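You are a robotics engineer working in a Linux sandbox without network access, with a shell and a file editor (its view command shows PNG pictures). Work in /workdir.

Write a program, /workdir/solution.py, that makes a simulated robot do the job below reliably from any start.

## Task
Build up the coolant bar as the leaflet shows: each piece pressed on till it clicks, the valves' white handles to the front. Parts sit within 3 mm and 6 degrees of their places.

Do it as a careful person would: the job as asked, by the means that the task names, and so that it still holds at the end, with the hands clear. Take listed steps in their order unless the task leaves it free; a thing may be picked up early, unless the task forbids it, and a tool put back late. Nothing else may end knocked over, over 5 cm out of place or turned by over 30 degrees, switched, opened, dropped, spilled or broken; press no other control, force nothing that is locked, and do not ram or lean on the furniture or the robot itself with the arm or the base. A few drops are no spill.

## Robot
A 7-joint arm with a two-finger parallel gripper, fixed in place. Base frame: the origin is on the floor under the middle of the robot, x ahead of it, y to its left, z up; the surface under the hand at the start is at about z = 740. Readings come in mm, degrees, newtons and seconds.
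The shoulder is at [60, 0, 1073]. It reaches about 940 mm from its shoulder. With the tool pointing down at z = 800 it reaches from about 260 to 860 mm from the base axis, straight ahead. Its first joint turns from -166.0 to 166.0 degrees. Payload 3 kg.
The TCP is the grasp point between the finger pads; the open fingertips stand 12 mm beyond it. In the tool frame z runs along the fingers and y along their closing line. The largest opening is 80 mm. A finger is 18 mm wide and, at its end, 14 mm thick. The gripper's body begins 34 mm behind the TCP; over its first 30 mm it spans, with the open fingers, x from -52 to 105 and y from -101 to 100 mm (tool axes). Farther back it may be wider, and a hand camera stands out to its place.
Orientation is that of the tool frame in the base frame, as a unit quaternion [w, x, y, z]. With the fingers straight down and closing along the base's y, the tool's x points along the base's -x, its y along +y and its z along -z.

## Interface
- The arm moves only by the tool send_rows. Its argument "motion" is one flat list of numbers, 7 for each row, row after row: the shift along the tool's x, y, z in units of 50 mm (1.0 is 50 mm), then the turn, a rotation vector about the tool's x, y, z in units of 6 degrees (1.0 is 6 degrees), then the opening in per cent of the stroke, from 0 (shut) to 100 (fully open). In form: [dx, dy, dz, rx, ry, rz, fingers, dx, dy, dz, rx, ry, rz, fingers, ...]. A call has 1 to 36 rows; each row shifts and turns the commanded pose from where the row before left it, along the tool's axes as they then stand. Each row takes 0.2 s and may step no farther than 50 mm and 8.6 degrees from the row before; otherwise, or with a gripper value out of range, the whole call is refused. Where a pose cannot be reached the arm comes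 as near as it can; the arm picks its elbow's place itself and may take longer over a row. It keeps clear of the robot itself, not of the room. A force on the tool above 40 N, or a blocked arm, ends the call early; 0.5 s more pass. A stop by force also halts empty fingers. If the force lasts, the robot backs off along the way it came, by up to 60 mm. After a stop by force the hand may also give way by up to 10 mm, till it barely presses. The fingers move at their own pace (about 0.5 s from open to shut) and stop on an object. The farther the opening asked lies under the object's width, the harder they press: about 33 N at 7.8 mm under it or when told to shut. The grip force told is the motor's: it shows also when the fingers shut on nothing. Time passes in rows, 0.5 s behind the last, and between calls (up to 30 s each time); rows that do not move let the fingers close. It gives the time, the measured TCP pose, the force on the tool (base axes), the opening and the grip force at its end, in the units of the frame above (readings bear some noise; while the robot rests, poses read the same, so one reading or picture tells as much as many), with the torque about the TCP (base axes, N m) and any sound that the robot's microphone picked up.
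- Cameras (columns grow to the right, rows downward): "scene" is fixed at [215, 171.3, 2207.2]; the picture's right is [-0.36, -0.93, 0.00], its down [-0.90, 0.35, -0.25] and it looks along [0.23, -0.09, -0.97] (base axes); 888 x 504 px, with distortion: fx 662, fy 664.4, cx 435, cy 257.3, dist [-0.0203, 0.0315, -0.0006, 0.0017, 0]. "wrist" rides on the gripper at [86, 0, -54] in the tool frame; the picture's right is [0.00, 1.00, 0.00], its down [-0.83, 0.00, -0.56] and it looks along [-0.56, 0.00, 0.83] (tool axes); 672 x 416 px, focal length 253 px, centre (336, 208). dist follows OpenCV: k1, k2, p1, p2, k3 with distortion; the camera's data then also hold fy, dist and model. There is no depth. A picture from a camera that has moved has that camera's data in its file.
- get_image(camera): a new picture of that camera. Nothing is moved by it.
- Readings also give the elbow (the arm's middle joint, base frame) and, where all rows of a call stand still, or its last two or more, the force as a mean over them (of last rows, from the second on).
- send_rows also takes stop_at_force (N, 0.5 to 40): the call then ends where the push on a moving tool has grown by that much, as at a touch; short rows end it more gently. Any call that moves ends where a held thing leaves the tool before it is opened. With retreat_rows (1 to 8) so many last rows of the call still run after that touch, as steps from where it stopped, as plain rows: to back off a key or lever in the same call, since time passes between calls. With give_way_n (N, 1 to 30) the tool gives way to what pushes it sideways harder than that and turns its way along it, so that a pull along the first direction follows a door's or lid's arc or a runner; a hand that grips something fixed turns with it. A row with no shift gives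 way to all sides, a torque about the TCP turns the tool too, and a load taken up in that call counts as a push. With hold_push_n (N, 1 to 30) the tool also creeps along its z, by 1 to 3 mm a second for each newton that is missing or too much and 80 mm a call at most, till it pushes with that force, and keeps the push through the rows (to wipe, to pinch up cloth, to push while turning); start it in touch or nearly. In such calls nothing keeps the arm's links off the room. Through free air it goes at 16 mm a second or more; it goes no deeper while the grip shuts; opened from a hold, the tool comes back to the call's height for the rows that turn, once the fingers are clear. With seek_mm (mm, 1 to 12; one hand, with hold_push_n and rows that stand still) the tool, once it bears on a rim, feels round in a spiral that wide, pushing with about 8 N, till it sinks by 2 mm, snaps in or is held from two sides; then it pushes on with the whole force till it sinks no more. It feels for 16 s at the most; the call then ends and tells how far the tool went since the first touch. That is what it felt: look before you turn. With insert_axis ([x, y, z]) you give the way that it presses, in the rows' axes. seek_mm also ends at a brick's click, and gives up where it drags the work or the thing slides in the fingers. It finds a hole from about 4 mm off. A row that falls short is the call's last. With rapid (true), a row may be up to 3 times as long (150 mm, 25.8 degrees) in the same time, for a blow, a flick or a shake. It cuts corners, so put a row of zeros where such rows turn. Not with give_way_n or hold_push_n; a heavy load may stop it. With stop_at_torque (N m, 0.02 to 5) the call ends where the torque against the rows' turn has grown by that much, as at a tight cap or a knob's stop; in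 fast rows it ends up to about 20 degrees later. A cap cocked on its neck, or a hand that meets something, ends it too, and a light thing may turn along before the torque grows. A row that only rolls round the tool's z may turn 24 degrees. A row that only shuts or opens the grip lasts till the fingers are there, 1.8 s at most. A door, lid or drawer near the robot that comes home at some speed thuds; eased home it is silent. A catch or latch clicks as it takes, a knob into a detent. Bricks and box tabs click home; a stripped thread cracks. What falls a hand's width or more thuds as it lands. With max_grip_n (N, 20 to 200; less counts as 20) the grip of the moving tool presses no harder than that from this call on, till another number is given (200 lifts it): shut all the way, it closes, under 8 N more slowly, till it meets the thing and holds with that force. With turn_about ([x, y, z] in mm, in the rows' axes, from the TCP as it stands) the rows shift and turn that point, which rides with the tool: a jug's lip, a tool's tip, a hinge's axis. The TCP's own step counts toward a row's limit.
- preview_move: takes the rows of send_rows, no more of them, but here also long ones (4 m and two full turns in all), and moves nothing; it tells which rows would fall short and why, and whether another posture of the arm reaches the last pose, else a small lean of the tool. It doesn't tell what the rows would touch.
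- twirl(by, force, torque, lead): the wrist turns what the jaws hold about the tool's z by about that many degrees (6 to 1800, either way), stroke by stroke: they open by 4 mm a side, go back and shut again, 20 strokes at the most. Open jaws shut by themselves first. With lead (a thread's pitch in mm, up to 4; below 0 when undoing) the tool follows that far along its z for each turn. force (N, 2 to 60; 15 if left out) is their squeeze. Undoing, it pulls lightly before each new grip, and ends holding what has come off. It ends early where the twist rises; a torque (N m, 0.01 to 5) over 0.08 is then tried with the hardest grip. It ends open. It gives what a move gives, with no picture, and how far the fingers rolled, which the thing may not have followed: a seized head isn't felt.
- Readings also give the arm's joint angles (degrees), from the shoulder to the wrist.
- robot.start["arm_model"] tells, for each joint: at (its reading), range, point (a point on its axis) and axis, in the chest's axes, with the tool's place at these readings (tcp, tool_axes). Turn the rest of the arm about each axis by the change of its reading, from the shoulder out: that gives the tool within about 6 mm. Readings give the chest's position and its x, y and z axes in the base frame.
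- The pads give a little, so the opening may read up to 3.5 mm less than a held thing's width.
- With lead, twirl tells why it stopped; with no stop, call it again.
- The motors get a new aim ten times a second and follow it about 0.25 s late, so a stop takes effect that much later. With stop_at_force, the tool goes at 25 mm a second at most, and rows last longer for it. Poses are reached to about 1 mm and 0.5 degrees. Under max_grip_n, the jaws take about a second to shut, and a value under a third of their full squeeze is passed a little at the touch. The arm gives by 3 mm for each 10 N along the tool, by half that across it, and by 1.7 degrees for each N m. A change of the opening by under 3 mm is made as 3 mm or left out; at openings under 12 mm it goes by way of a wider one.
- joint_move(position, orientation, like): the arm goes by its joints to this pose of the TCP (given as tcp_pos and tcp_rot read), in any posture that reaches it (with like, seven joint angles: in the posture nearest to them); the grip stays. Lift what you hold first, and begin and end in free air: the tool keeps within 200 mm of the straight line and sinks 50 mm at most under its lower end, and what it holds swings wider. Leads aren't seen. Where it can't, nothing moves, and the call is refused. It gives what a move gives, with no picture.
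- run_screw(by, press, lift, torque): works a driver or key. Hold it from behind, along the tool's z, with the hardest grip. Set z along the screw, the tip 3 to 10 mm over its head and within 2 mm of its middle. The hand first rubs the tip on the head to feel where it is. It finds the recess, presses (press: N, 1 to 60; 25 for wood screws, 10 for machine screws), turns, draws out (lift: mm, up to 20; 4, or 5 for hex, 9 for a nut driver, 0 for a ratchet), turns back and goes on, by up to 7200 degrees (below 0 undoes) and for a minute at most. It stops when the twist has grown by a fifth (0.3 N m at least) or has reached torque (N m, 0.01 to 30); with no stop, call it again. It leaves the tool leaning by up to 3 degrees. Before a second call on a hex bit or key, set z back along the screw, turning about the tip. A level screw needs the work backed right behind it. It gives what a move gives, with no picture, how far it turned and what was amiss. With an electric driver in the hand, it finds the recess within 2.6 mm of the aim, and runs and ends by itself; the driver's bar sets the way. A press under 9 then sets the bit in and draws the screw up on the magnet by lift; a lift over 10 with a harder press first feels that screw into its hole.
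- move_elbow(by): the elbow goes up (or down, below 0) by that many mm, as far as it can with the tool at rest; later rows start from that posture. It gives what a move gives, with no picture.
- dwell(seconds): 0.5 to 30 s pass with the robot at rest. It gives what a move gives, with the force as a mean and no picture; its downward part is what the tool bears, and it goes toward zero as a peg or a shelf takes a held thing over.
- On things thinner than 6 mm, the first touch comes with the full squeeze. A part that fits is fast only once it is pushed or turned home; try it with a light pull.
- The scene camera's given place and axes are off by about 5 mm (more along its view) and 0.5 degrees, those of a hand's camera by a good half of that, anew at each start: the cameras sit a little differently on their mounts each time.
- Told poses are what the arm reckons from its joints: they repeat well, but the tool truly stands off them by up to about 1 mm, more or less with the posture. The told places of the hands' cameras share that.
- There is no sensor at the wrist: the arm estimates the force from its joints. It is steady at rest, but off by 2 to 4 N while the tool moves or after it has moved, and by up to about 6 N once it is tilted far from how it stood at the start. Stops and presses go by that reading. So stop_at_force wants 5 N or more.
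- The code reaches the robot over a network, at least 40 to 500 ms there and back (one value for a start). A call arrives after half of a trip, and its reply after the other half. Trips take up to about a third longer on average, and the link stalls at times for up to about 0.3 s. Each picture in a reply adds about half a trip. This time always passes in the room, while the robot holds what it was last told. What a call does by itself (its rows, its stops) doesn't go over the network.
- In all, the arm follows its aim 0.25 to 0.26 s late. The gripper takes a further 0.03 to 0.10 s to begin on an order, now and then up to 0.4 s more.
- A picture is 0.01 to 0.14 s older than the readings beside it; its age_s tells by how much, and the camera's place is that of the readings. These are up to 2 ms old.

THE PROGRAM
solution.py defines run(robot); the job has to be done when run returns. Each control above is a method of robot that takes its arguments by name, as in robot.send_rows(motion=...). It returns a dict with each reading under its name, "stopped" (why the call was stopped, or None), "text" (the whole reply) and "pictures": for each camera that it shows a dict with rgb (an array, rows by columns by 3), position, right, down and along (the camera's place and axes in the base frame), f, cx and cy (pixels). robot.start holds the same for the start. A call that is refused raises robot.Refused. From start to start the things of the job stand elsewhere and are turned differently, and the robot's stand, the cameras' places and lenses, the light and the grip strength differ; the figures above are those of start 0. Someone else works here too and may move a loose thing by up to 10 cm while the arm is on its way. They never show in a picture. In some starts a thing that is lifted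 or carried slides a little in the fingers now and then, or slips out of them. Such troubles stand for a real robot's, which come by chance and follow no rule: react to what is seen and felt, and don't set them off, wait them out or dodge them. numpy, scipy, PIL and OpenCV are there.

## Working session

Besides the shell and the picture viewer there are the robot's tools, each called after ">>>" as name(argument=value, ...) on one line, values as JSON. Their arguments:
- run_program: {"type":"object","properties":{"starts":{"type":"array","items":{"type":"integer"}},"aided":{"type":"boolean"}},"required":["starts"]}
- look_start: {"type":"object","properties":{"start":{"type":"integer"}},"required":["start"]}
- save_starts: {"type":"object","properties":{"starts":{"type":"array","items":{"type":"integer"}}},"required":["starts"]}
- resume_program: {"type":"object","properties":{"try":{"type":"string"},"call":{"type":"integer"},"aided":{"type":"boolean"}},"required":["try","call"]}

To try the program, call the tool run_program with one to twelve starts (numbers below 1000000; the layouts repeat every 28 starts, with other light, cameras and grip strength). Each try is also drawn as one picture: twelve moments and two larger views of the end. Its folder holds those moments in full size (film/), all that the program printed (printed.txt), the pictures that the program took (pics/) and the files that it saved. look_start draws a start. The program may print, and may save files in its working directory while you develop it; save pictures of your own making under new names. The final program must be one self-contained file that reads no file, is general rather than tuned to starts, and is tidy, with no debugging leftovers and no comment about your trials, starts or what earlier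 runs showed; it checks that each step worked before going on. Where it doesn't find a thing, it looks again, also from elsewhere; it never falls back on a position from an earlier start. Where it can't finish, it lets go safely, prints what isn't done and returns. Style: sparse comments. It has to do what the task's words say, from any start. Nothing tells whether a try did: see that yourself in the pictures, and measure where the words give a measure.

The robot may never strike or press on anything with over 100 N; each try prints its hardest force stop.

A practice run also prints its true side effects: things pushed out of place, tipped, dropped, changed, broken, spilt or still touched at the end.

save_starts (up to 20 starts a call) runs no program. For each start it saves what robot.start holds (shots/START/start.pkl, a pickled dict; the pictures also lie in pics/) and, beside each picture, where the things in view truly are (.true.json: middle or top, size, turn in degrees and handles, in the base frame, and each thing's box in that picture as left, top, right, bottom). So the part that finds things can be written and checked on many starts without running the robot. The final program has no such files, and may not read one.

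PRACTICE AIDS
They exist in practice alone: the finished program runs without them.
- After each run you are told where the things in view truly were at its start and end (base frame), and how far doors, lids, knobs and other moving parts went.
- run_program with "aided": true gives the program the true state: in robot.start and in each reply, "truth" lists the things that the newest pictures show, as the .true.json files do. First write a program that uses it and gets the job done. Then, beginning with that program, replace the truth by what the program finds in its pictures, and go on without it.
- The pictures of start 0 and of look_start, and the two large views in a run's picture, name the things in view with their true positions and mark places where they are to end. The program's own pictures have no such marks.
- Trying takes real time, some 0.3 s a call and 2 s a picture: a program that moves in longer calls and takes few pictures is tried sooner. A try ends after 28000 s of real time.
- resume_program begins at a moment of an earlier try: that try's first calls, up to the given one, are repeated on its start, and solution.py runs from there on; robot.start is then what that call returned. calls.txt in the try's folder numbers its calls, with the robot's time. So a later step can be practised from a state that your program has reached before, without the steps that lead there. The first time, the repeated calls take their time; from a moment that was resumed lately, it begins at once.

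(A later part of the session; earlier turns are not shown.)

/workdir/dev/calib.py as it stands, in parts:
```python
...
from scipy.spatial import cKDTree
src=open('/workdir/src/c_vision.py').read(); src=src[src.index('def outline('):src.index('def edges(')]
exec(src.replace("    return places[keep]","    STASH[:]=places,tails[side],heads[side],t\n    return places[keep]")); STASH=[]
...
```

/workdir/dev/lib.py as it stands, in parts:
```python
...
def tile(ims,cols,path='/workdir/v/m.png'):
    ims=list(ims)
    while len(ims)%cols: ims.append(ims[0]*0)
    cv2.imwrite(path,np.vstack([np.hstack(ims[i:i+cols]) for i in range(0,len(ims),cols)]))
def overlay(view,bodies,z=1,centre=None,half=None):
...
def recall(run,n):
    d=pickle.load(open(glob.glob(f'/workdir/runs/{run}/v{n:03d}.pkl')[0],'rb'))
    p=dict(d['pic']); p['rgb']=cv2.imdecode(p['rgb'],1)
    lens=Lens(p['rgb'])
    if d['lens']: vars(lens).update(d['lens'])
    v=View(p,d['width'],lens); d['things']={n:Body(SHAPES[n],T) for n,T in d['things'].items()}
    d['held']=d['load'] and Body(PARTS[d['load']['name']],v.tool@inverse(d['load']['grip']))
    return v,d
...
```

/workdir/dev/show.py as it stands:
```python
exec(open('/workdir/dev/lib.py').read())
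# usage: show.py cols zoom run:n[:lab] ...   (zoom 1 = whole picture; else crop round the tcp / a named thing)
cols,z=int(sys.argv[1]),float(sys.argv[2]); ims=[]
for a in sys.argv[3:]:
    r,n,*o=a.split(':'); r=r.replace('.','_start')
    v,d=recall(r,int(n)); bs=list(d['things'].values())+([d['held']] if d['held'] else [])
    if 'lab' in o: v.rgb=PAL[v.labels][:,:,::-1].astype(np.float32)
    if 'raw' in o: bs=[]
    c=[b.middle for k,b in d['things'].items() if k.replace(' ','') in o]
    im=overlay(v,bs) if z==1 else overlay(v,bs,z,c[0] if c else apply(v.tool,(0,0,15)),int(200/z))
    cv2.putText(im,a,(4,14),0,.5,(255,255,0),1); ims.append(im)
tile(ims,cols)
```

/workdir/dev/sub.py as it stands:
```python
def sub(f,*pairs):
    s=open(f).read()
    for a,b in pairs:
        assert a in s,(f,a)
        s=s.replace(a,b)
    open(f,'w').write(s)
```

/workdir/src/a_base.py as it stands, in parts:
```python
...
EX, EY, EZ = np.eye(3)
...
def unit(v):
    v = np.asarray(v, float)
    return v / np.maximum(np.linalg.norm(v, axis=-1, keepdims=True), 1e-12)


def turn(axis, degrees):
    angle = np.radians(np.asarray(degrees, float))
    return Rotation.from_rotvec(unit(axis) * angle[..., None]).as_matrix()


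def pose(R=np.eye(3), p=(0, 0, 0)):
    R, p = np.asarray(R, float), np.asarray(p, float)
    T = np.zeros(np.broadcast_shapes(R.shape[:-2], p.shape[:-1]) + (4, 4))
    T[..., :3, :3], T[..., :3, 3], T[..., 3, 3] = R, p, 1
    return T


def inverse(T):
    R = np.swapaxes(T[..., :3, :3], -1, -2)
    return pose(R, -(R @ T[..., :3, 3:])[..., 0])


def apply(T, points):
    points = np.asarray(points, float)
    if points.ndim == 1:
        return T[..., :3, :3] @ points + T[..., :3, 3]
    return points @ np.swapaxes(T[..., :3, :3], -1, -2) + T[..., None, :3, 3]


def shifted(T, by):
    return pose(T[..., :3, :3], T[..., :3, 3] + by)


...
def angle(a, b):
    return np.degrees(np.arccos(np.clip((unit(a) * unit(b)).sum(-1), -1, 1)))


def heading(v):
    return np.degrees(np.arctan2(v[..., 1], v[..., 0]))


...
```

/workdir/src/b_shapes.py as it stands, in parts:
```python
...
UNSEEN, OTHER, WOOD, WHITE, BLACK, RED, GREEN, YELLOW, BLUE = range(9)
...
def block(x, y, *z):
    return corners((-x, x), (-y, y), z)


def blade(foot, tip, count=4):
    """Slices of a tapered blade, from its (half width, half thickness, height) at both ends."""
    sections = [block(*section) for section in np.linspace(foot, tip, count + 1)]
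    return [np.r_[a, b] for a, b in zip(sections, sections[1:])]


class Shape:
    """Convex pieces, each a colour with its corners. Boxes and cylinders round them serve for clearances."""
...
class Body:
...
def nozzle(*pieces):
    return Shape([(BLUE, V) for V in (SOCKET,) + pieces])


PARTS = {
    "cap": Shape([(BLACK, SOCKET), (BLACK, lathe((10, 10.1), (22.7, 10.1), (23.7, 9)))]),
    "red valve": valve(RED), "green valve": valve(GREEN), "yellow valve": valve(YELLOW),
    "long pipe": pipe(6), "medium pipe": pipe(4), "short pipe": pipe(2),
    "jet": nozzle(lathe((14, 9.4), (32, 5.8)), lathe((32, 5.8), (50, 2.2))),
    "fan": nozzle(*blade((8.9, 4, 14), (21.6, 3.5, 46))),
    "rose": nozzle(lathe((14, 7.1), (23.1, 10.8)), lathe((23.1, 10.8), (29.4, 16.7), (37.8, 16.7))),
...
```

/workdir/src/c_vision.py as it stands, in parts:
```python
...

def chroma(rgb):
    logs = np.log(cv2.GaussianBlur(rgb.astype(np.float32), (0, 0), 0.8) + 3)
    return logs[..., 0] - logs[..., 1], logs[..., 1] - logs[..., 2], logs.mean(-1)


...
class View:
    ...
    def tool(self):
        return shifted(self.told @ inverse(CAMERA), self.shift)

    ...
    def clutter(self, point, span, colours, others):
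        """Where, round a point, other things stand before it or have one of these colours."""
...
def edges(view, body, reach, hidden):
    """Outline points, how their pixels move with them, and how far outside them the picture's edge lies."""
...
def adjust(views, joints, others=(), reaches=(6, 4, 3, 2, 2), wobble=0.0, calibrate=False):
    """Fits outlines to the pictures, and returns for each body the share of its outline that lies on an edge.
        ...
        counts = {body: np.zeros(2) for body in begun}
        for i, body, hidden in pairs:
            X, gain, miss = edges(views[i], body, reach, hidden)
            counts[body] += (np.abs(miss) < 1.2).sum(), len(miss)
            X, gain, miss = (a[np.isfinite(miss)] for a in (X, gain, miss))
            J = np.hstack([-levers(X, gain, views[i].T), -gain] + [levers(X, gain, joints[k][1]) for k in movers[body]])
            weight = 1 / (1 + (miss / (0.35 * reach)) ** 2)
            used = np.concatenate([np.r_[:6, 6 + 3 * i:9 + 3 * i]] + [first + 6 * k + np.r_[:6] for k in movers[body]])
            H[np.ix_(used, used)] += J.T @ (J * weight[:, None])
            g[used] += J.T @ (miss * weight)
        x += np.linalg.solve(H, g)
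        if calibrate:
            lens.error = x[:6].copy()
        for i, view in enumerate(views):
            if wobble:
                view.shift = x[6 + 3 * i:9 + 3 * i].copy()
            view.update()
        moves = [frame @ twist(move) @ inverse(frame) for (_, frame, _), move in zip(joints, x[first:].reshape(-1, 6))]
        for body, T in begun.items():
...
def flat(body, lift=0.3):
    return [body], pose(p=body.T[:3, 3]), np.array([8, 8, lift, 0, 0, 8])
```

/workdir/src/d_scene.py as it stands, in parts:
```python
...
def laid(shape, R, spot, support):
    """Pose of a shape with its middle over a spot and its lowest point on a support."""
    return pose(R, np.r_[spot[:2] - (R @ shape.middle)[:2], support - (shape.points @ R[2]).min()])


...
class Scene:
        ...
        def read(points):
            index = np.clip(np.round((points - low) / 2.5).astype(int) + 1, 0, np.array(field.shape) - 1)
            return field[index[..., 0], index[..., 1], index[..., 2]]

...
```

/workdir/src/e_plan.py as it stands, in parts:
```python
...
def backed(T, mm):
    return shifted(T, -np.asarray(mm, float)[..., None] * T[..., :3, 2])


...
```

```bash
cd /workdir && cat > dev/watches.py <<'EOF'
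exec(open('/workdir/dev/lib.py').read())
import re
TN={'cap':'blanking cap','jet':'jet nozzle','fan':'fan nozzle','rose':'rose nozzle',**{f'{c} pipe':f'{c} jointed pipe' for c in ('long','short','medium')}}
def centre(b):
    P=b.shape.points; return apply(b.T,(P.min(0)+P.max(0))/2)
def watches(pat):
    for f in sorted(glob.glob(f'/workdir/runs/{pat}/log.txt')):
        name=None
        for l in open(f):
            m=re.search(r' (take|push) ([a-z ]+)$',l.rstrip())
            if m: name=m.group(2).strip()
            m=re.search(r'watch -> v(\d+)',l)
            if m: yield f.split('/')[-2],int(m.group(1)),name,l.split('watch -> ')[1].strip()
EOF
cat > /tmp/a.py <<'EOF'
exec(open('/workdir/dev/watches.py').read())
ims=[]
for run,n,name,l in watches('01[23]*'):
    if name not in('fan','jet'): continue
    v,d=recall(run,n); b=d['things'][name]; t=d['truth'].get(TN[name])
    print(run,n,name,l,'| prior',centre(b)-t['centre'],round(angle(b.T[:3,2],EZ),1), t['size'])
    if t['tilt']<100 or t['tilt']>108: continue
    R=turn(EZ,heading(b.T[:3,2])-(-90 if name=='fan' else 0))@turn(EX if name=='fan' else EY,t['tilt'])
    b.T=laid(b.shape,R,b.middle,740)
    adjust([v],[flat(b)],[o for k,o in d['things'].items() if k!=name])
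    print('    rest',centre(b)-t['centre'])
    ims.append(overlay(v,[b],4,b.middle,48))
tile(ims[:15],5)
EOF
OMP_NUM_THREADS=1 python3 /tmp/a.py
```

```text
012_start1 106 jet v106 err [ 0.4 -0.5  1.1] tilt 108.8/105 | prior [ 1.2 -0.  -0.6] 103.1 [26.0, 26.0, 50.0]
    rest [ 0.2 -0.6 -0. ]
012_start1 119 fan v119 err [ 0.3 -0.1 -1.5] tilt 101.6/104 | prior [ 0.2  0.9 -0.3] 104.8 [42.0, 26.0, 46.0]
    rest [-0.3  0.7 -0.6]
012_start10 108 fan v108 err [ 0.7  0.1 -1. ] tilt 101.9/104 | prior [0.5 0.4 1.5] 98.2 [42.0, 26.0, 46.0]
    rest [ 0.6 -0.2 -0.4]
012_start7 81 fan v81 err [-0.9 -0.3 -0.3] tilt 104.7/104 | prior [-0.7 -0.5 -0.5] 104.3 [42.0, 26.0, 46.0]
    rest [-0.7 -0.5 -0.6]
012_start7 92 fan v92 err [-1.1  0.6  0.9] tilt 106.0/104 | prior [-1.4  0.3  0.8] 104.5 [42.0, 26.0, 46.0]
    rest [-1.4  0.3 -0.5]
012_start7 102 fan v102 err [-1.3  0.9  0.7] tilt 105.5/104 | prior [-1.5  0.4  0.7] 104.4 [42.0, 26.0, 46.0]
    rest [-1.5  0.7 -0.5]
013_start0 13 jet v13 err [-0.5 -0.8  0.1] tilt 101.5/105 | prior [-0.2 -1.   0.1] 104.8 [26.0, 26.0, 50.0]
    rest [-0.1 -2.3 -0. ]
013_start0 86 fan v86 err [-1.7 -0.3  1.5] tilt 108.7/104 | prior [-1.1 -0.4 -0.1] 104.6 [42.0, 26.0, 46.0]
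    rest [-1.6 -0.3 -0.5]
013_start0 125 jet v125 err [-0.4 -0.7  0.4] tilt 106.9/104 | prior [-1.4 -0.3  0. ] 103.2 [26.0, 26.0, 50.0]
    rest [-0.4 -0.7 -0.3]
013_start4 13 fan v13 err [-0.3 -1.3 -0.4] tilt 103.2/104 | prior [ 0.2 -0.6  0.5] 104.1 [42.0, 26.0, 46.0]
    rest [-0.7 -1.5 -0.9]
013_start4 21 fan v21 err [-0.5 -0.1 -0.5] tilt 105.3/104 | prior [ 1.  -0.7  0.6] 103.9 [42.0, 26.0, 46.0]
    rest [-0.9 -0.5 -1.1]
013_start4 29 fan v29 err [ 0.5 -0.  -0.5] tilt 101.7/104 | prior [0.5 0.1 0.9] 103.7 [42.0, 26.0, 46.0]
    rest [ 0.8 -0.3 -0.6]
013_start4 138 fan v138 err [ 0.4 -0.7  2.7] tilt 109.9/104 | prior [ 0.3 -1.2  0.6] 103.7 [42.0, 26.0, 46.0]
    rest [ 0.7 -0.2 -0.5]
013_start4 179 jet v179 err [-0.6  0.2  1.9] tilt 110.8/105 | prior [-0.6  0.3  0.7] 103.6 [26.0, 26.0, 50.0]
    rest [-0.3 -0.1 -0. ]
013_start6 21 fan v21 err [-1.2 -2.5  3.3] tilt 93.4/104 | prior [-0.9 -0.5  1.1] 102.0 [42.0, 26.0, 46.0]
    rest [ 1.7 -0.1 -1.2]
013_start6 29 fan v29 err [-0.2  0.9 -0.4] tilt 101.1/104 | prior [-0.8  0.1  0. ] 101.5 [42.0, 26.0, 46.0]
    rest [-0.3  0.9 -0.6]
013_start6 143 fan v143 err [ 0.5 -0.2  5.7] tilt 111.7/104 | prior [-0.3  0.2 -1.5] 104.0 [42.0, 26.0, 46.0]
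    rest [-0.2 -0.  -0.7]
013_start6 165 jet v165 err [-0.7  0.4  7.2] tilt 103.3/104 | prior [-2.2 -0.4  0.5] 105.5 [26.0, 26.0, 50.0]
    rest [-1.4  0.1 -0.5]
013_start7 13 jet v13 err [-1.4  0.1  0.6] tilt 100.0/105 | prior [-1.5  0.8 -0.2] 103.9 [26.0, 26.0, 50.0]
    rest [-2.3 -1.8  0. ]
013_start7 83 fan v83 err [-1.  -0.5  0.8] tilt 105.7/104 | prior [-0.6 -0.6 -0.4] 104.0 [42.0, 26.0, 46.0]
    rest [-0.9 -0.2 -0.6]
013_start7 119 jet v119 err [-0.9 -0.2  4.4] tilt 104.6/105 | prior [-1.9  2.9  2. ] 104.9 [26.0, 26.0, 50.0]
    rest [-1.2 -0.5  0. ]
```

View /workdir/v/m.png

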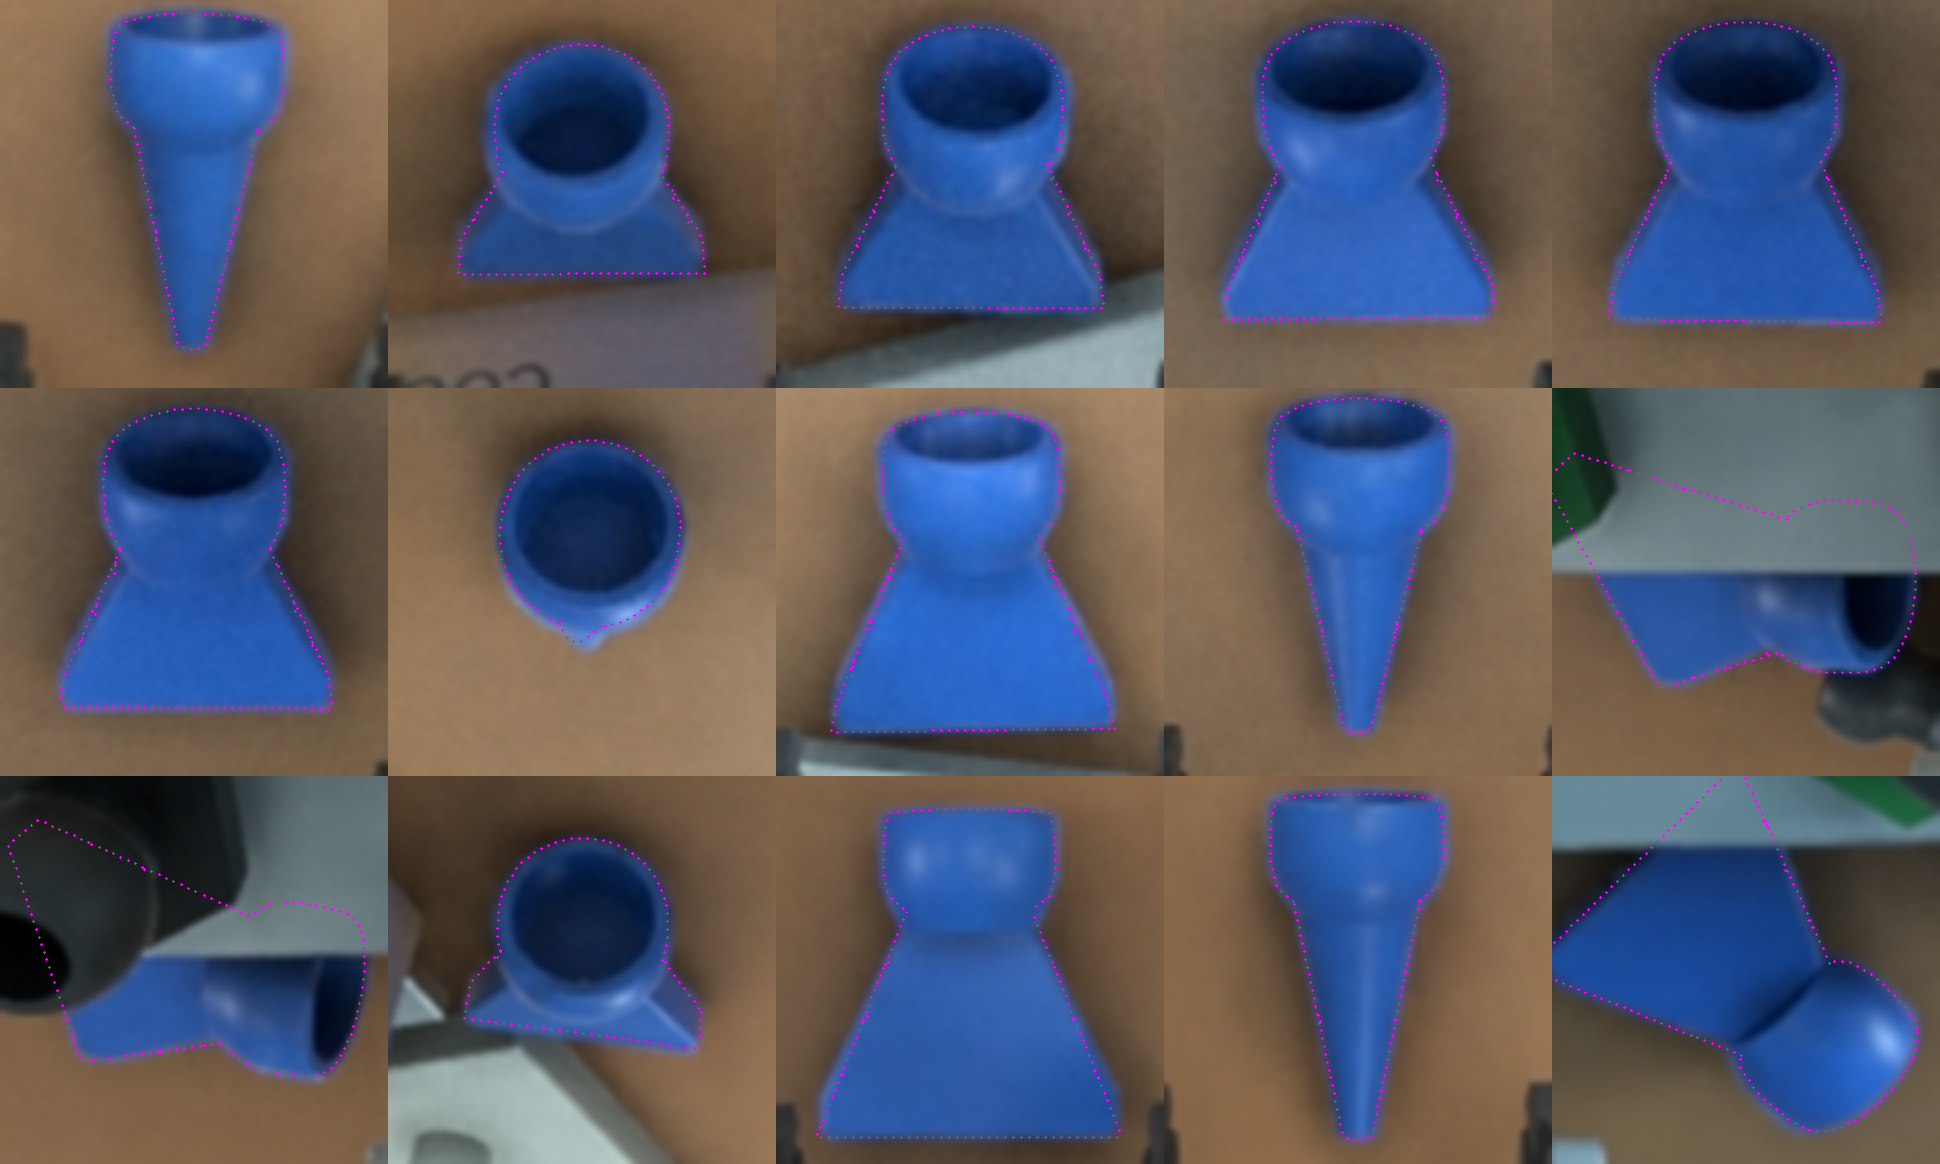

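```bash
cd /workdir && cat > /tmp/b.py <<'EOF'
exec(open('/workdir/dev/watches.py').read())
from scipy.optimize import minimize
D={'fan':[],'jet':[]}
for run,n,name,l in watches('01[23]*'):
    if name not in D: continue
    v,d=recall(run,n); b=d['things'][name]; t=d['truth'].get(TN[name])
    R=turn(EZ,heading(b.T[:3,2])-(-90 if name=='fan' else 0))@turn(EX if name=='fan' else EY,104.3)
    b.T=laid(b.shape,R,b.middle,740.4); o=[o for k,o in d['things'].items() if k!=name]
    if adjust([v],[flat(b)],o)[0]>.6: D[name].append((v,b,o))
for name in D:
    acc=[]
    for v,b,o in D[name]:
        X,g,m=edges(v,b,3,v.clutter(b.middle,b.shape.span,[BLUE],o)); P=apply(inverse(b.T),X); s=np.linalg.norm(g,axis=1)
        n=unit(g)@b.T[:3,:3]; acc.append(np.c_[P,m/s,n])
    A=np.concatenate(acc); A=A[np.isfinite(A[:,3])]
    print(name,len(D[name]))
    for z0,z1 in ((-1,.5),(.5,3),(3,7),(7,11),(11,15),(15,20),(20,26),(26,32),(32,37),(37,41),(41,44),(44,45.9),(45.9,46.1),(46.1,49.9),(49.9,51)):
        k=(A[:,2]>=z0)&(A[:,2]<z1); s=k&(np.abs(A[:,6])<.6); e=k&~s
        print(z0,z1,'side',s.sum(),np.median(A[s,3]).round(2) if s.any() else '','end',e.sum(),np.median(A[e,3]).round(2) if e.any() else '')
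EOF
OMP_NUM_THREADS=1 python3 /tmp/b.py
```

```text
fan 11
-1 0.5 side 61 0.38 end 199 0.13
0.5 3 side 41 0.56 end 0 
3 7 side 62 0.47 end 0 
7 11 side 87 0.52 end 0 
11 15 side 39 0.49 end 14 1.04
15 20 side 38 -0.02 end 0 
20 26 side 105 0.19 end 8 -0.55
26 32 side 113 0.72 end 4 0.7
32 37 side 67 1.01 end 0 
37 41 side 67 1.0 end 5 0.29
41 44 side 38 0.53 end 0 
44 45.9 side 17 0.16 end 0 
45.9 46.1 side 107 0.49 end 248 0.12
46.1 49.9 side 0  end 0 
49.9 51 side 0  end 0 
jet 7
-1 0.5 side 63 0.14 end 97 0.46
0.5 3 side 41 0.54 end 0 
3 7 side 45 0.42 end 0 
7 11 side 78 0.27 end 0 
11 15 side 43 0.42 end 26 0.52
15 20 side 40 0.31 end 0 
20 26 side 46 0.25 end 0 
26 32 side 60 0.36 end 1 0.3
32 37 side 56 0.45 end 1 0.73
37 41 side 31 0.47 end 0 
41 44 side 25 0.42 end 0 
44 45.9 side 16 0.45 end 0 
45.9 46.1 side 3 0.51 end 0 
46.1 49.9 side 30 0.49 end 0 
49.9 51 side 9 0.22 end 17 -0.04
```

```bash
cd /workdir && grep -h -E ' take |in_hand|plan -> .* c-?[0-9].*' runs/013_start[67]/log.txt | awk '/ take /{n=$4" "$5} /plan/{p=$0} /in_hand/{sub(/.*lean/,"lean",p); split(p,a," "); $1="";$2="";$3="";$4=""; print n,a[1],a[2],$0}' | sed 's/  */ /g' | cut -c1-150; OMP_NUM_THREADS=1 python3 dev/show.py 4 2 013.6:63 013.6:64 013.6:75 013.6:76  013.6:40 013.6:41 013.6:96 013.6:109
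```

```text
fan lean-105 z4 v30 moved [ 0.5 0. -1.7] [ 0. -0. 0.] err [1. 0.3 1.1] tilt 103.7/106
cap lean0 z16 v33 moved [-0.6 0. 0.6] [ 0. -0. 0.] err [-0.3 1.2 0.2] tilt 0.2/3
cap lean0 z16 v34 moved [ 0.1 0. -0.1] [ 0. -0. 0.] err [-1.1 1.3 -0.6] tilt 0.2/3
red valve lean82 z51 v40 moved [ 1.1 -0.4 0.7] [ 0.1 -1.9 0.7] err [ 4.2 -1.5 1.2] tilt 2.0/2 yaw -37
red valve lean82 z51 v41 moved [0.4 0. 0.4] [ 0. -0.3 0.1] err [ 4.3 -2.1 1.7] tilt 0.5/1 yaw -37
green valve lean-68 z53 v63 moved [-0.6 -0.5 3.1] [ 0.3 -3.1 -0.4] err [ 3.2 0. -0.5] tilt 2.9/2 yaw 7
green valve lean-68 z53 v64 moved [-0.9 -0.1 1.3] [0.1 0.5 0.1] err [4. 1.1 0. ] tilt 0.7/1 yaw 7
green valve lean-68 z53 v65 moved [ 0.3 0.6 -3.5] [-0. 2. -0.] err [1. 0.1 1. ] tilt 94.8/92
green valve lean-68 z53 v66 moved [ 0.7 0. -1.1] [-0. -0.6 -0.1] err [-0. 0.2 1.8] tilt 92.5/90
green valve lean-68 z53 v75 moved [ 1.4 -0.3 0.7] [ 0.3 -8.4 -0.5] err [ 1.7 -0.1 -0.7] tilt 8.3/3 yaw 10
green valve lean-68 z53 v76 moved [ 0.4 0.4 -0.8] [0. 1.7 0. ] err [ 0.2 0.5 -0.6] tilt 2.0/6 yaw 10
green valve lean-68 z53 v77 moved [-0.2 0. 0.1] [-0. 2.4 0.1] err [-0.8 0.2 -0.9] tilt 2.4/4 yaw 10
yellow valve lean0 z31 v88 moved [-0.8 0.1 -0.6] [-0.1 0.6 -0.2] err [ 0.2 1. -0.3] tilt 0.9/0 yaw -0
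yellow valve lean0 z31 v89 moved [ 0. -0. 0.2] [ 0. 0.6 -0.1] err [-0.7 0.7 0.2] tilt 0.6/1 yaw 0
short pipe lean-60 z10 v96 moved [-1.5 0.3 -0.2] [-0. -0. -0.] err [1.2 0.4 0.1] tilt 0.2/2
short pipe lean-60 z10 v97 moved [-0.1 0.1 0.1] [ 0. -0. -0.] err [1.7 1.7 0.5] tilt 0.4/2
medium pipe lean-60 z32 v109 moved [-0.8 -0.1 1.4] [-0. 4.1 0.1] err [ 0.4 0.5 -0.4] tilt 4.2/4
medium pipe lean-60 z32 v110 moved [-0.7 -0.1 0.7] [0. 0.5 0. ] err [ 2. -0.2 0.3] tilt 0.7/0
long pipe lean0 z117 v118 moved [-0.7 0. 0.1] [-0.3 0.3 -0. ] err [-0.7 0.1 0.1] tilt 0.4/1
long pipe lean0 z117 v119 moved [-0.1 -0. 0. ] [-0. -0. -0.] err [-0.2 0.4 -0.6] tilt 0.3/0
rose lean-7 z36 v158 moved [-1.2 0. 1.3] [ 0.1 1.7 -0. ] err [ 0.3 0.6 -0.6] tilt 1.8/2
rose lean-7 z36 v159 moved [ 0.3 0. -0.3] [ 0.1 0.5 -0. ] err [-0.7 1.3 0.1] tilt 0.6/0
jet lean-68 z8 v166 moved [-2.2 0.2 5.4] [-0. 0. -0.] err [-0.7 -2.3 -0.8] tilt 0.3/6
jet lean-68 z8 v167 moved [-1.9 -0.3 1.7] [ 0. 0. -0.] err [-0. -0. 0.4] tilt 0.2/6
jet lean-68 z8 v168 moved [-0.8 -0.1 0.6] [-0. 0. -0.] err [1. 0.4 0.9] tilt 0.1/6
jet lean-105 z5 v14 moved [ 1.9 -0. -0.5] [-0. 0. -0.] err [-0.3 1.1 1.8] tilt 105.1/110
cap lean0 z16 v17 moved [ 0.8 -0.1 -0.2] [ 0. 0. -0.] err [-0.1 -1.6 -0.2] tilt 0.1/1
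cap lean0 z16 v18 moved [ 0.3 -0.1 -0.1] [-0. 0. -0.] err [-0.1 -2.5 -0.1] tilt 0.1/1
red valve lean-15 z31 v26 moved [ 0.2 -0.1 0.1] [ 0. 2.1 -0.2] err [-1.5 -0.8 -0.3] tilt 2.3/0 yaw -1
red valve lean-15 z31 v27 moved [-0.1 0. 0.1] [-0. 0.2 -0.1] err [-1.2 -0.5 -0.8] tilt 0.1/2 yaw -1
green valve lean0 z31 v34 moved [ 1.1 -0.4 0.9] [ 0.2 -0.2 -0.7] err [-0.6 -1.2 0.1] tilt 0.3/0 yaw -4
green valve lean0 z31 v35 moved [ 0. 0. -0.] [ 0.1 -0.2 -0.5] err [-0.9 -0.8 0.1] tilt 0.2/1 yaw -4
yellow valve lean0 z31 v42 moved [ 0.2 -0.1 0.6] [ 0.1 0.4 -0.2] err [-0.8 -0.6 -0.5] tilt 0.6/0 yaw 1
yellow valve lean0 z31 v43 moved [0. 0. 0.1] [-0. 0.4 -0.1] err [-1.1 -1.7 0.1] tilt 0.3/1 yaw 1
short pipe lean-53 z33 v49 moved [ 0.7 -0.2 0.9] [ 0. 0.3 -0.1] err [-0.2 -1. -0.8] tilt 0.3/1
short pipe lean-53 z33 v50 moved [ 0. -0. 0.] [-0. -0. -0.] err [-0.1 -0.9 -0.6] tilt 0.3/1
medium pipe lean-68 z30 v58 moved [-0.4 -0.4 0.5] [ 0. -0.2 0. ] err [-0.3 -0.5 -0.8] tilt 0.4/0
medium pipe lean-68 z30 v59 moved [-0.3 -0.1 0.3] [-0. 0.3 0.1] err [-0.2 0.1 -1.4] tilt 0.6/1
long pipe lean0 z117 v71 moved [0.4 0. 0. ] [ 0. -0. -0.] err [ 0.1 -0.8 -0.1] tilt 0.1/0
long pipe lean0 z117 v72 moved [-0.1 -0. 0.1] [-0. -0.1 -0. ] err [ 0.4 -0.4 -0.1] tilt 0.2/0
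fan lean-60 z10 v84 moved [ 0.8 -0.5 0.1] [ 0. -0. 0.] err [-2.2 -2.6 -1.5] tilt 0.1/2 yaw -178
fan lean-60 z10 v85 moved [ 0.2 -0.2 -0.3] [-0. -0. 0.] err [-1.7 -2. -1.6] tilt 0.1/2 yaw -177
rose lean-90 z7 v93 moved [0.5 0. 0.5] [ 0. -0. 0.] err [ 0.6 -0.6 -3.4] tilt 0.3/3
rose lean-90 z7 v94 moved [-0.2 -0.3 0.5] [ 0. -0. 0.] err [ 0.3 -0.1 -2.8] tilt 0.2/2
jet lean-68 z8 v120 moved [-1.6 0. 3. ] [ 0. 0. -0.] err [-0.1 -0.8 -1. ] tilt 0.1/0
jet lean-68 z8 v121 moved [-0.6 -0. 0.5] [ 0. 0. -0.] err [-1.7 -0.2 -0.9] tilt 0.1/0
```

View /workdir/v/m.png

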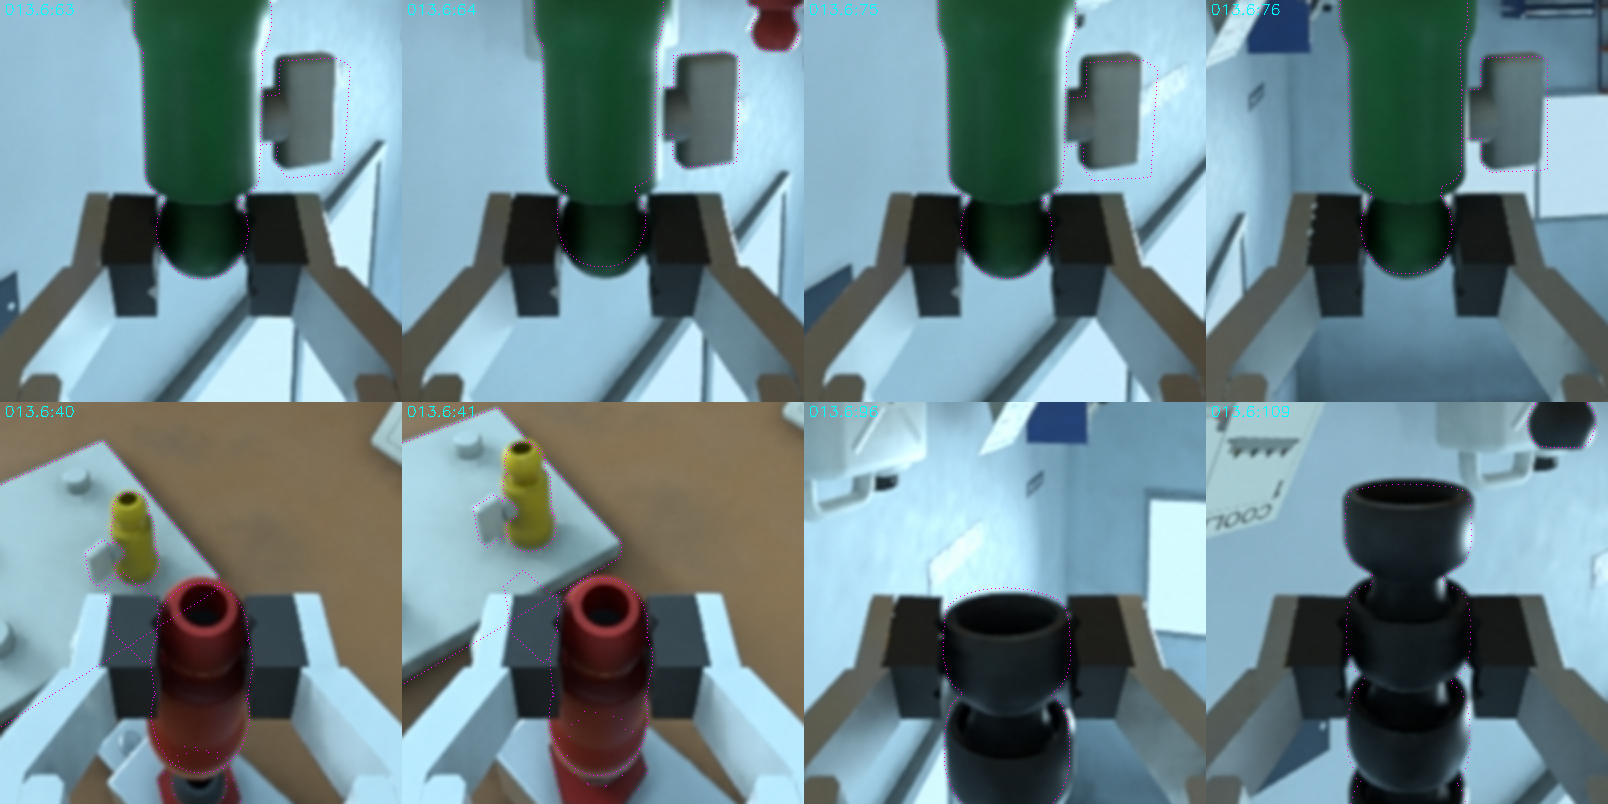

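```bash
cd /workdir && cat >> dev/watches.py <<'EOF'
def holds(pat):
    for f in sorted(glob.glob(f'/workdir/runs/{pat}/log.txt')):
        cur=None
        for l in open(f):
            m=re.search(r'watch -> v(\d+) err \[([^\]]*)\]',l)
            if m:
                if cur and cur[3]: yield cur
                cur=[f.split('/')[-2],int(m.group(1)),np.array(m.group(2).split(),float),[]]
            m=re.search(r'in_hand -> v(\d+)',l)
            if m and cur: cur[3].append(int(m.group(1)))
        if cur and cur[3]: yield cur
EOF
cat > /tmp/c.py <<'EOF'
exec(open('/workdir/dev/watches.py').read())
for run,n,werr,ns in holds('01[23]*'):
    w,_=recall(run,n); out=[]; g=None
    for k in ns:
        v,d=recall(run,k); name=d['load']['name']; t=d['truth'].get(TN.get(name,name))
        if g is None: g=d['load']['grip']
        if not t: out.append('-'); continue
        b=Body(PARTS[name],v.tool@inverse(g)); e=(t['centre']-centre(b))@v.tool[:3,:3]+werr@w.tool[:3,:3]
        out.append(f'{e} t{angle(b.T[:3,2],EZ):.0f}/{t["tilt"]}')
    print(run[2:].replace('start','s'),ns[0],name[:7],f'lean{np.degrees(np.arctan2(g[2,0],-g[2,2])):.0f} z{g[2,3]:.0f}',' '.join(out).replace('  ',' ').replace('[ ','['))
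EOF
OMP_NUM_THREADS=1 python3 /tmp/c.py
```

```text
2_s0 14 cap lean0 z16 [0.4 0.5 0.1] t0/1 [-0.1 0.5 0.2] t0/1
2_s0 21 red val lean0 z31 [0.9 -1.  0.1] t0/0 [0.9 -1.3 0.3] t2/2
2_s0 28 green v lean-53 z12 [0.1 -2.2 0.8] t0/1 [-0.7 -1.4 1.1] t1/2
2_s1 14 cap lean0 z16 [0.3 -0.2 -0.4] t0/0 [1.2 -0.4 -0.6] t1/1
2_s1 22 red val lean-60 z54 [-0.5 0.3 1.7] t0/3 [-0.9 -0.3 2. ] t1/2
2_s1 33 green v lean0 z31 [-0.5 0.4 0.6] t0/1 [-0.2 -0.1 -0.4] t2/1
2_s1 40 yellow  lean0 z31 [0.2 0.1 -0.4] t0/1 [-0.6 -0.4 0.4] t0/1
2_s1 47 short p lean-60 z32 [-0.6 0.2 1.6] t0/1 [0.4 0.1 1.1] t1/0
2_s1 66 medium  lean-68 z30 [-0.2 -0.9 0.5] t0/2 [-0.4 -0.3 0.9] t2/1
2_s1 80 long pi lean0 z117 [-0.5 -1.2 0.5] t0/1 [-0.2 -1.  1.3] t1/0
2_s1 95 rose lean0 z36 [-1.3 -0.8 1. ] t0/1 [-0.6 -0.3 1.5] t1/1
2_s1 107 jet lean-68 z9 [-1.3 -1.3 1.5] t0/0 [-1.8 -1.2 1.9] t3/4
2_s10 14 cap lean-7 z19 [-1.8 0.6 -0.5] t0/1 [-1.4 0.1 0.1] t1/2
2_s10 30 red val lean90 z50 [-2.1 -0.4 -0.2] t0/1 [-2. -0.3 0.4] t1/0
2_s10 44 green v lean0 z31 [-3.1 -1.3 0.1] t0/2 [-3.3 -1.4 1. ] t2/0
2_s10 51 yellow  lean0 z31 [1.  0.6 -0.1] t0/1 [1.  0.8 -0.7] t0/1
2_s10 59 short p lean-60 z32 [0.2 0. 4.8] t0/1 [0.4 0.4 4.8] t1/0 [0.2 0.7 5.1] t1/1
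2_s10 81 medium  lean-82 z29 [-0.2 0.2 -1.6] t0/1 [-0.9 -0.3 -1. ] t1/0
2_s10 96 long pi lean0 z117 [-0.6 -0.3 1.7] t0/0 [-1. -0.4 2. ] t0/0
2_s10 109 fan lean-98 z6 [-0.6 -1.4 0.7] t0/3 [-0.2 -1.3 0.5] t7/4
2_s7 14 cap lean0 z16 [-0.2 0.8 -0.4] t0/1 [-0.7 0.5 0.2] t2/1
2_s7 23 red val lean-15 z31 [0.4 0.6 0.8] t0/1 [1. 1. 0.9] t0/1
2_s7 37 green v lean0 z31 [1.3 -0.4 1.4] t0/1 [1.9 -0.5 1.7] t1/1
2_s7 45 yellow  lean0 z31 [0.3 0.7 1.4] t0/1 [-0.2 1.2 0.9] t1/1
2_s7 53 short p lean-60 z32 [1.2 -0.6 1.1] t0/0 [0.7 -1.2 1.4] t0/1
2_s7 62 medium  lean-68 z30 [-1.6 -0.7 0.6] t0/1 [-2.1 -0.9 1. ] t1/0
2_s7 75 long pi lean0 z117 [-0.7 1.  1.5] t0/1 [0. 0.7 1.2] t1/0
2_s7 82 fan lean-98 z6 [-2.1 0.7 0.2] t0/1 [-1.  0.7 -0.7] t98/97 [-1.6 0.9 -0.8] t106/104
2_s7 93 fan lean-98 z6 [-2. -1. -0.3] t0/5 [-0.2 -0.1 -2.1] t98/93
2_s7 103 fan lean-98 z6 [-2.2 -1.4 -0.1] t0/4
3_s0 14 jet lean-112 z4 [0.5 -0.2 -2.7] t105/109 [0.6 -1. -2.5] t105/109
3_s0 18 cap lean0 z16 [1.6 -0.4 0.7] t0/1 [1.3 -1.  0.6] t0/1
3_s0 25 red val lean0 z31 [0.5 -0.9 0.4] t0/0 [-0.3 -0.3 1.2] t1/1
3_s0 33 green v lean-53 z12 [-0.7 -2.4 0.7] t0/1 [-0.6 -1.8 0.6] t0/1
3_s0 45 yellow  lean0 z31 [-0.5 -0.7 0.7] t0/0 [0.5 -0.8 0.5] t0/0
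3_s0 53 medium  lean7 z74 [-0.1 0.1 1. ] t0/1 [0.7 -0.3 1.2] t1/0
3_s0 60 long pi lean0 z117 [-0.5 -1.6 1. ] t0/1 [-0.8 -2.2 1. ] t1/0
3_s0 69 short p lean-60 z52 [0.1 0.9 0.9] t90/88
3_s0 78 short p lean-53 z53 [-0.3 0.5 0.3] t0/2 [-0.  0.6 0.4] t1/2
3_s0 87 fan lean-75 z8 [1.3 0.7 -0.6] t0/5 [1.7 0.7 -0.5] t0/6
3_s0 117 rose lean0 z36 [-0.2 -2.1 -0.1] t0/2 [0.1 -1.6 -0. ] t1/0
3_s0 126 jet lean-68 z9 [0.2 -0.6 0.8] t0/2 [0.7 0.1 1.6] t0/2
3_s4 30 fan lean-105 z4 [-1.5 -0.3 0. ] t104/107
3_s4 43 rose lean-112 z3 [0.7 0.2 0.3] t82/84
3_s4 64 cap lean-30 z18 [-0.4 -0.3 0. ] t0/1 [-0.3 -0.2 -0.1] t0/1
3_s4 71 red val lean-7 z31 [1. -0.3 0.2] t0/1 [0.6 -0.  0.2] t1/2
3_s4 80 green v lean-53 z12 [-1.5 -1.5 0.2] t0/3 [-0.5 -1.5 -0.2] t0/3
3_s4 92 yellow  lean0 z31 [-0.4 -0.  0.1] t0/1 [-0.6 0.5 0.7] t0/1
3_s4 100 short p lean-83 z29 [0.2 -1.3 0.9] t90/92
3_s4 109 short p lean-53 z33 [-0.2 0.7 -0.1] t0/0 [-0.6 0.7 -0.2] t0/0
3_s4 117 medium  lean-90 z28 [-0.  1.1 1.3] t0/3 [0.7 0.9 1.5] t3/1
3_s4 131 long pi lean0 z117 [-0.2 -0.2 1.1] t0/0 [0.2 0.2 0.8] t0/0
3_s4 139 fan lean-60 z8 [0. 0.6 0.5] t0/3 [-0.3 1.6 1. ] t0/3
3_s4 171 rose lean-53 z37 [1.4 0.9 0.2] t0/1 [1.8 0.9 0.6] t0/1
3_s4 180 jet lean-68 z9 [-0.7 0.2 0.8] t0/6 [-1.  1.  0.5] t0/6
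3_s6 30 fan lean-105 z4 [-0. -0.2 -0.2] t104/106
3_s6 33 cap lean0 z16 [-0.1 -0.8 0.3] t0/3 [-0.7 -0.3 -0.6] t0/3
3_s6 40 red val lean82 z51 [-0.6 0.5 1.3] t0/2 [-0.7 -0.2 1.5] t2/1
3_s6 63 green v lean-68 z53 [-0.5 0.2 0.7] t0/2 [-0.1 -0.8 1.2] t3/1 [-1.7 1.  1.3] t95/92 [-1.  0.5 1.6] t94/90
3_s6 75 green v lean-68 z53 [-0.5 -0.1 0.9] t0/3 [0.2 -0.2 0.5] t9/6 [0.1 -0.6 0.4] t7/4
3_s6 88 yellow  lean0 z31 [-1.4 -0.4 -0.6] t0/0 [-1.5 0.5 -0.1] t1/1
3_s6 96 short p lean-60 z10 [-0.7 -0. -0.6] t0/2 [0.1 -0.8 -1.2] t0/2
3_s6 109 medium  lean-60 z32 [-0.9 -0.7 2.3] t0/4 [-0.3 -0.1 2. ] t4/0
3_s6 118 long pi lean0 z117 [-1.1 1.2 0.7] t0/1 [-1.2 0.7 0.1] t1/0
3_s6 158 rose lean-7 z36 [-0.  0.4 0.2] t0/2 [-0.6 0.9 0.9] t2/0
3_s6 166 jet lean-68 z8 [0. -0.2 1.3] t0/6 [0.2 -0.5 1.2] t0/6 [0.2 -0.4 1. ] t0/6
3_s7 14 jet lean-105 z5 [0.8 2. 0.7] t105/110
3_s7 17 cap lean0 z16 [-1.3 -0.7 -0.2] t0/1 [-1.8 -1. -0.2] t0/1
3_s7 26 red val lean-15 z31 [0.9 0.3 0.4] t0/0 [1.1 0.2 -0. ] t2/2
3_s7 34 green v lean0 z31 [1.3 -0.2 1.6] t0/0 [1.6 -0.6 1.6] t0/1
3_s7 42 yellow  lean0 z31 [-0.2 0.4 0.8] t0/0 [-1.2 0.7 1.4] t1/1
3_s7 49 short p lean-53 z33 [1.5 -1.5 1.9] t0/1 [1.6 -1.3 2. ] t0/1
3_s7 58 medium  lean-68 z30 [-1.5 -1.1 0.5] t0/0 [-2.2 -1.  0.2] t1/1
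3_s7 71 long pi lean0 z117 [1.4 0.1 0.5] t0/0 [1. 0.6 0.6] t0/0
3_s7 84 fan lean-60 z10 [-2.3 0.3 0.9] t0/2 [-1.7 -0.1 -0.1] t0/2
3_s7 93 rose lean-90 z7 [0.1 0.1 0.1] t0/3 [0.5 0.1 -0.1] t0/2
3_s7 120 jet lean-68 z8 [-0.8 -1.6 -1.1] t0/0 [-0.7 -1.9 -2.1] t0/0
```

```bash
cd /workdir && cat dev/sub.py && cat > /tmp/p1.py <<'EOF'
exec(open('/workdir/dev/sub.py').read())
sub('/workdir/src/c_vision.py',
("""            H[np.ix_(used, used)] += J.T @ (J * weight[:, None])
            g[used] += J.T @ (miss * weight)
""","""            swell, total = J.T @ weight, weight.sum() + SW  # blur and glare move a whole outline in or out
            H[np.ix_(used, used)] += J.T @ (J * weight[:, None]) - np.outer(swell, swell) / total
            g[used] += J.T @ (miss * weight) - swell * (miss @ weight) / total
"""),
("def chroma(rgb):","SW = 2\n\n\ndef chroma(rgb):"))
sub('/workdir/src/b_shapes.py',
("nozzle(*blade((8.9, 4, 14), (21.6, 3.5, 46)))","nozzle(*blade((8.9, 4, 14), (21.4, 3.5, 42.5)), block(21.5, 3.5, 42.5, 46))"))
EOF
python3 /tmp/p1.py && cat > dev/t_hand.py <<'EOF'
exec(open('/workdir/dev/watches.py').read())
C=[]
for run,n,werr,ns in holds(sys.argv[1]):
    w,_=recall(run,n); g=None
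    for k in ns[:2]:
        v,d=recall(run,k); name=d['load']['name']; t=d['truth'].get(TN.get(name,name))
        if g is None: g=d['load']['grip']
        if not t: continue
        T=shifted(v.tool@inverse(g),-v.tool[:3,:3]@(werr@w.tool[:3,:3]))
        C.append((run,k,name,v,T,t,list(d['things'].values())))
def trial(spread,sw,white):
    global SW; SW=sw; E=[]; TL=[]
    for run,k,name,v,T,t,o in C:
        sh=PARTS[name]; b=Body(sh if white else Shape([p for p in sh.pieces if p[0]!=WHITE]),T); pads=backed(v.tool,-4)
        F=pads@pose(turn(EY,-56))
        if spread is not None: adjust([v],[([b],F,np.array(spread))],o,(10,7,5,3,2,2))
        b.shape=sh; E.append((centre(b)-t['centre'])@F[:3,:3]); TL.append(angle(b.T[:3,2],EZ)-t['tilt'])
    E=np.array(E); n=np.hypot(E[:,0],E[:,2]); w=np.argsort(-n)[:5]
    print(spread,sw,white,'mean',E.mean(0).round(2).tolist(),'sd',E.std(0).round(2).tolist(),'tilt %.1f'%np.sqrt(np.mean(np.square(TL))),[(C[i][0][2:],C[i][1],C[i][2][:5],round(n[i],1)) for i in w],flush=True)
np.set_printoptions(precision=2)
trial(None,2,0)
trial([1,.3,1,.3,2,.3],1e9,1)
trial([1,.3,1,.3,2,.3],1e9,0)
trial([1,.3,1,.3,2,.3],2,0)
trial([1,.3,.2,.3,.5,.3],2,0)
trial([1,.3,.2,.3,.5,.3],30,0)
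trial([1,.3,.1,.3,.3,.3],1e9,0)
trial([.5,.1,.05,.1,.15,.1],2,0)
EOF
OMP_NUM_THREADS=1 python3 dev/t_hand.py '01[23]*' | sed 's/np.float64//g; s/_start/s/g'
```

```text
def sub(f,*pairs):
    s=open(f).read()
    for a,b in pairs:
        assert a in s,(f,a)
        s=s.replace(a,b)
    open(f,'w').write(s)
None 2 0 mean [-0.31, 0.22, -0.49] sd [1.05, 0.84, 0.97] tilt 2.0 [('2s10', 59, 'short', (4.8)), ('2s10', 60, 'short', (4.8)), ('2s10', 45, 'green', (3.4)), ('2s10', 44, 'green', (3.1)), ('3s0', 14, 'jet', (2.7))]
[1, 0.3, 1, 0.3, 2, 0.3] 1000000000.0 1 mean [0.45, 0.07, -0.52] sd [0.85, 0.67, 1.24] tilt 1.8 [('2s1', 23, 'red v', (6.0)), ('2s10', 60, 'short', (5.6)), ('2s1', 22, 'red v', (5.2)), ('3s6', 41, 'red v', (4.5)), ('3s6', 63, 'green', (3.8))]
[1, 0.3, 1, 0.3, 2, 0.3] 1000000000.0 0 mean [0.44, 0.09, -0.58] sd [0.85, 0.68, 1.21] tilt 1.8 [('2s1', 22, 'red v', (6.4)), ('2s1', 23, 'red v', (6.4)), ('2s10', 60, 'short', (5.6)), ('3s6', 41, 'red v', (4.5)), ('3s4', 140, 'fan', (3.6))]
[1, 0.3, 1, 0.3, 2, 0.3] 2 0 mean [0.36, 0.1, -0.54] sd [0.79, 0.68, 0.89] tilt 1.2 [('3s6', 41, 'red v', (4.5)), ('3s4', 140, 'fan', (3.4)), ('2s10', 45, 'green', (2.8)), ('3s4', 139, 'fan', (2.8)), ('3s7', 84, 'fan', (2.7))]
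[1, 0.3, 0.2, 0.3, 0.5, 0.3] 2 0 mean [0.31, 0.11, -0.52] sd [0.79, 0.66, 0.96] tilt 1.8 [('3s6', 41, 'red v', (4.1)), ('2s10', 45, 'green', (3.3)), ('3s4', 140, 'fan', (2.9)), ('3s4', 139, 'fan', (2.9)), ('2s10', 44, 'green', (2.8))]
[1, 0.3, 0.2, 0.3, 0.5, 0.3] 30 0 mean [0.32, 0.11, -0.54] sd [0.77, 0.65, 0.94] tilt 1.8 [('3s6', 41, 'red v', (4.3)), ('3s4', 140, 'fan', (3.5)), ('2s10', 45, 'green', (3.2)), ('2s10', 44, 'green', (2.7)), ('2s1', 108, 'jet', (2.5))]
[1, 0.3, 0.1, 0.3, 0.3, 0.3] 1000000000.0 0 mean [0.35, 0.11, -0.52] sd [0.79, 0.64, 0.95] tilt 1.9 [('3s6', 41, 'red v', (4.3)), ('2s10', 45, 'green', (3.2)), ('3s4', 140, 'fan', (3.1)), ('2s10', 44, 'green', (2.7)), ('2s1', 108, 'jet', (2.6))]
[0.5, 0.1, 0.05, 0.1, 0.15, 0.1] 2 0 mean [0.3, 0.2, -0.5] sd [0.64, 0.72, 0.97] tilt 2.0 [('2s10', 45, 'green', (3.3)), ('2s10', 44, 'green', (2.8)), ('2s1', 108, 'jet', (2.6)), ('2s10', 59, 'short', (2.5)), ('3s7', 84, 'fan', (2.5))]
```

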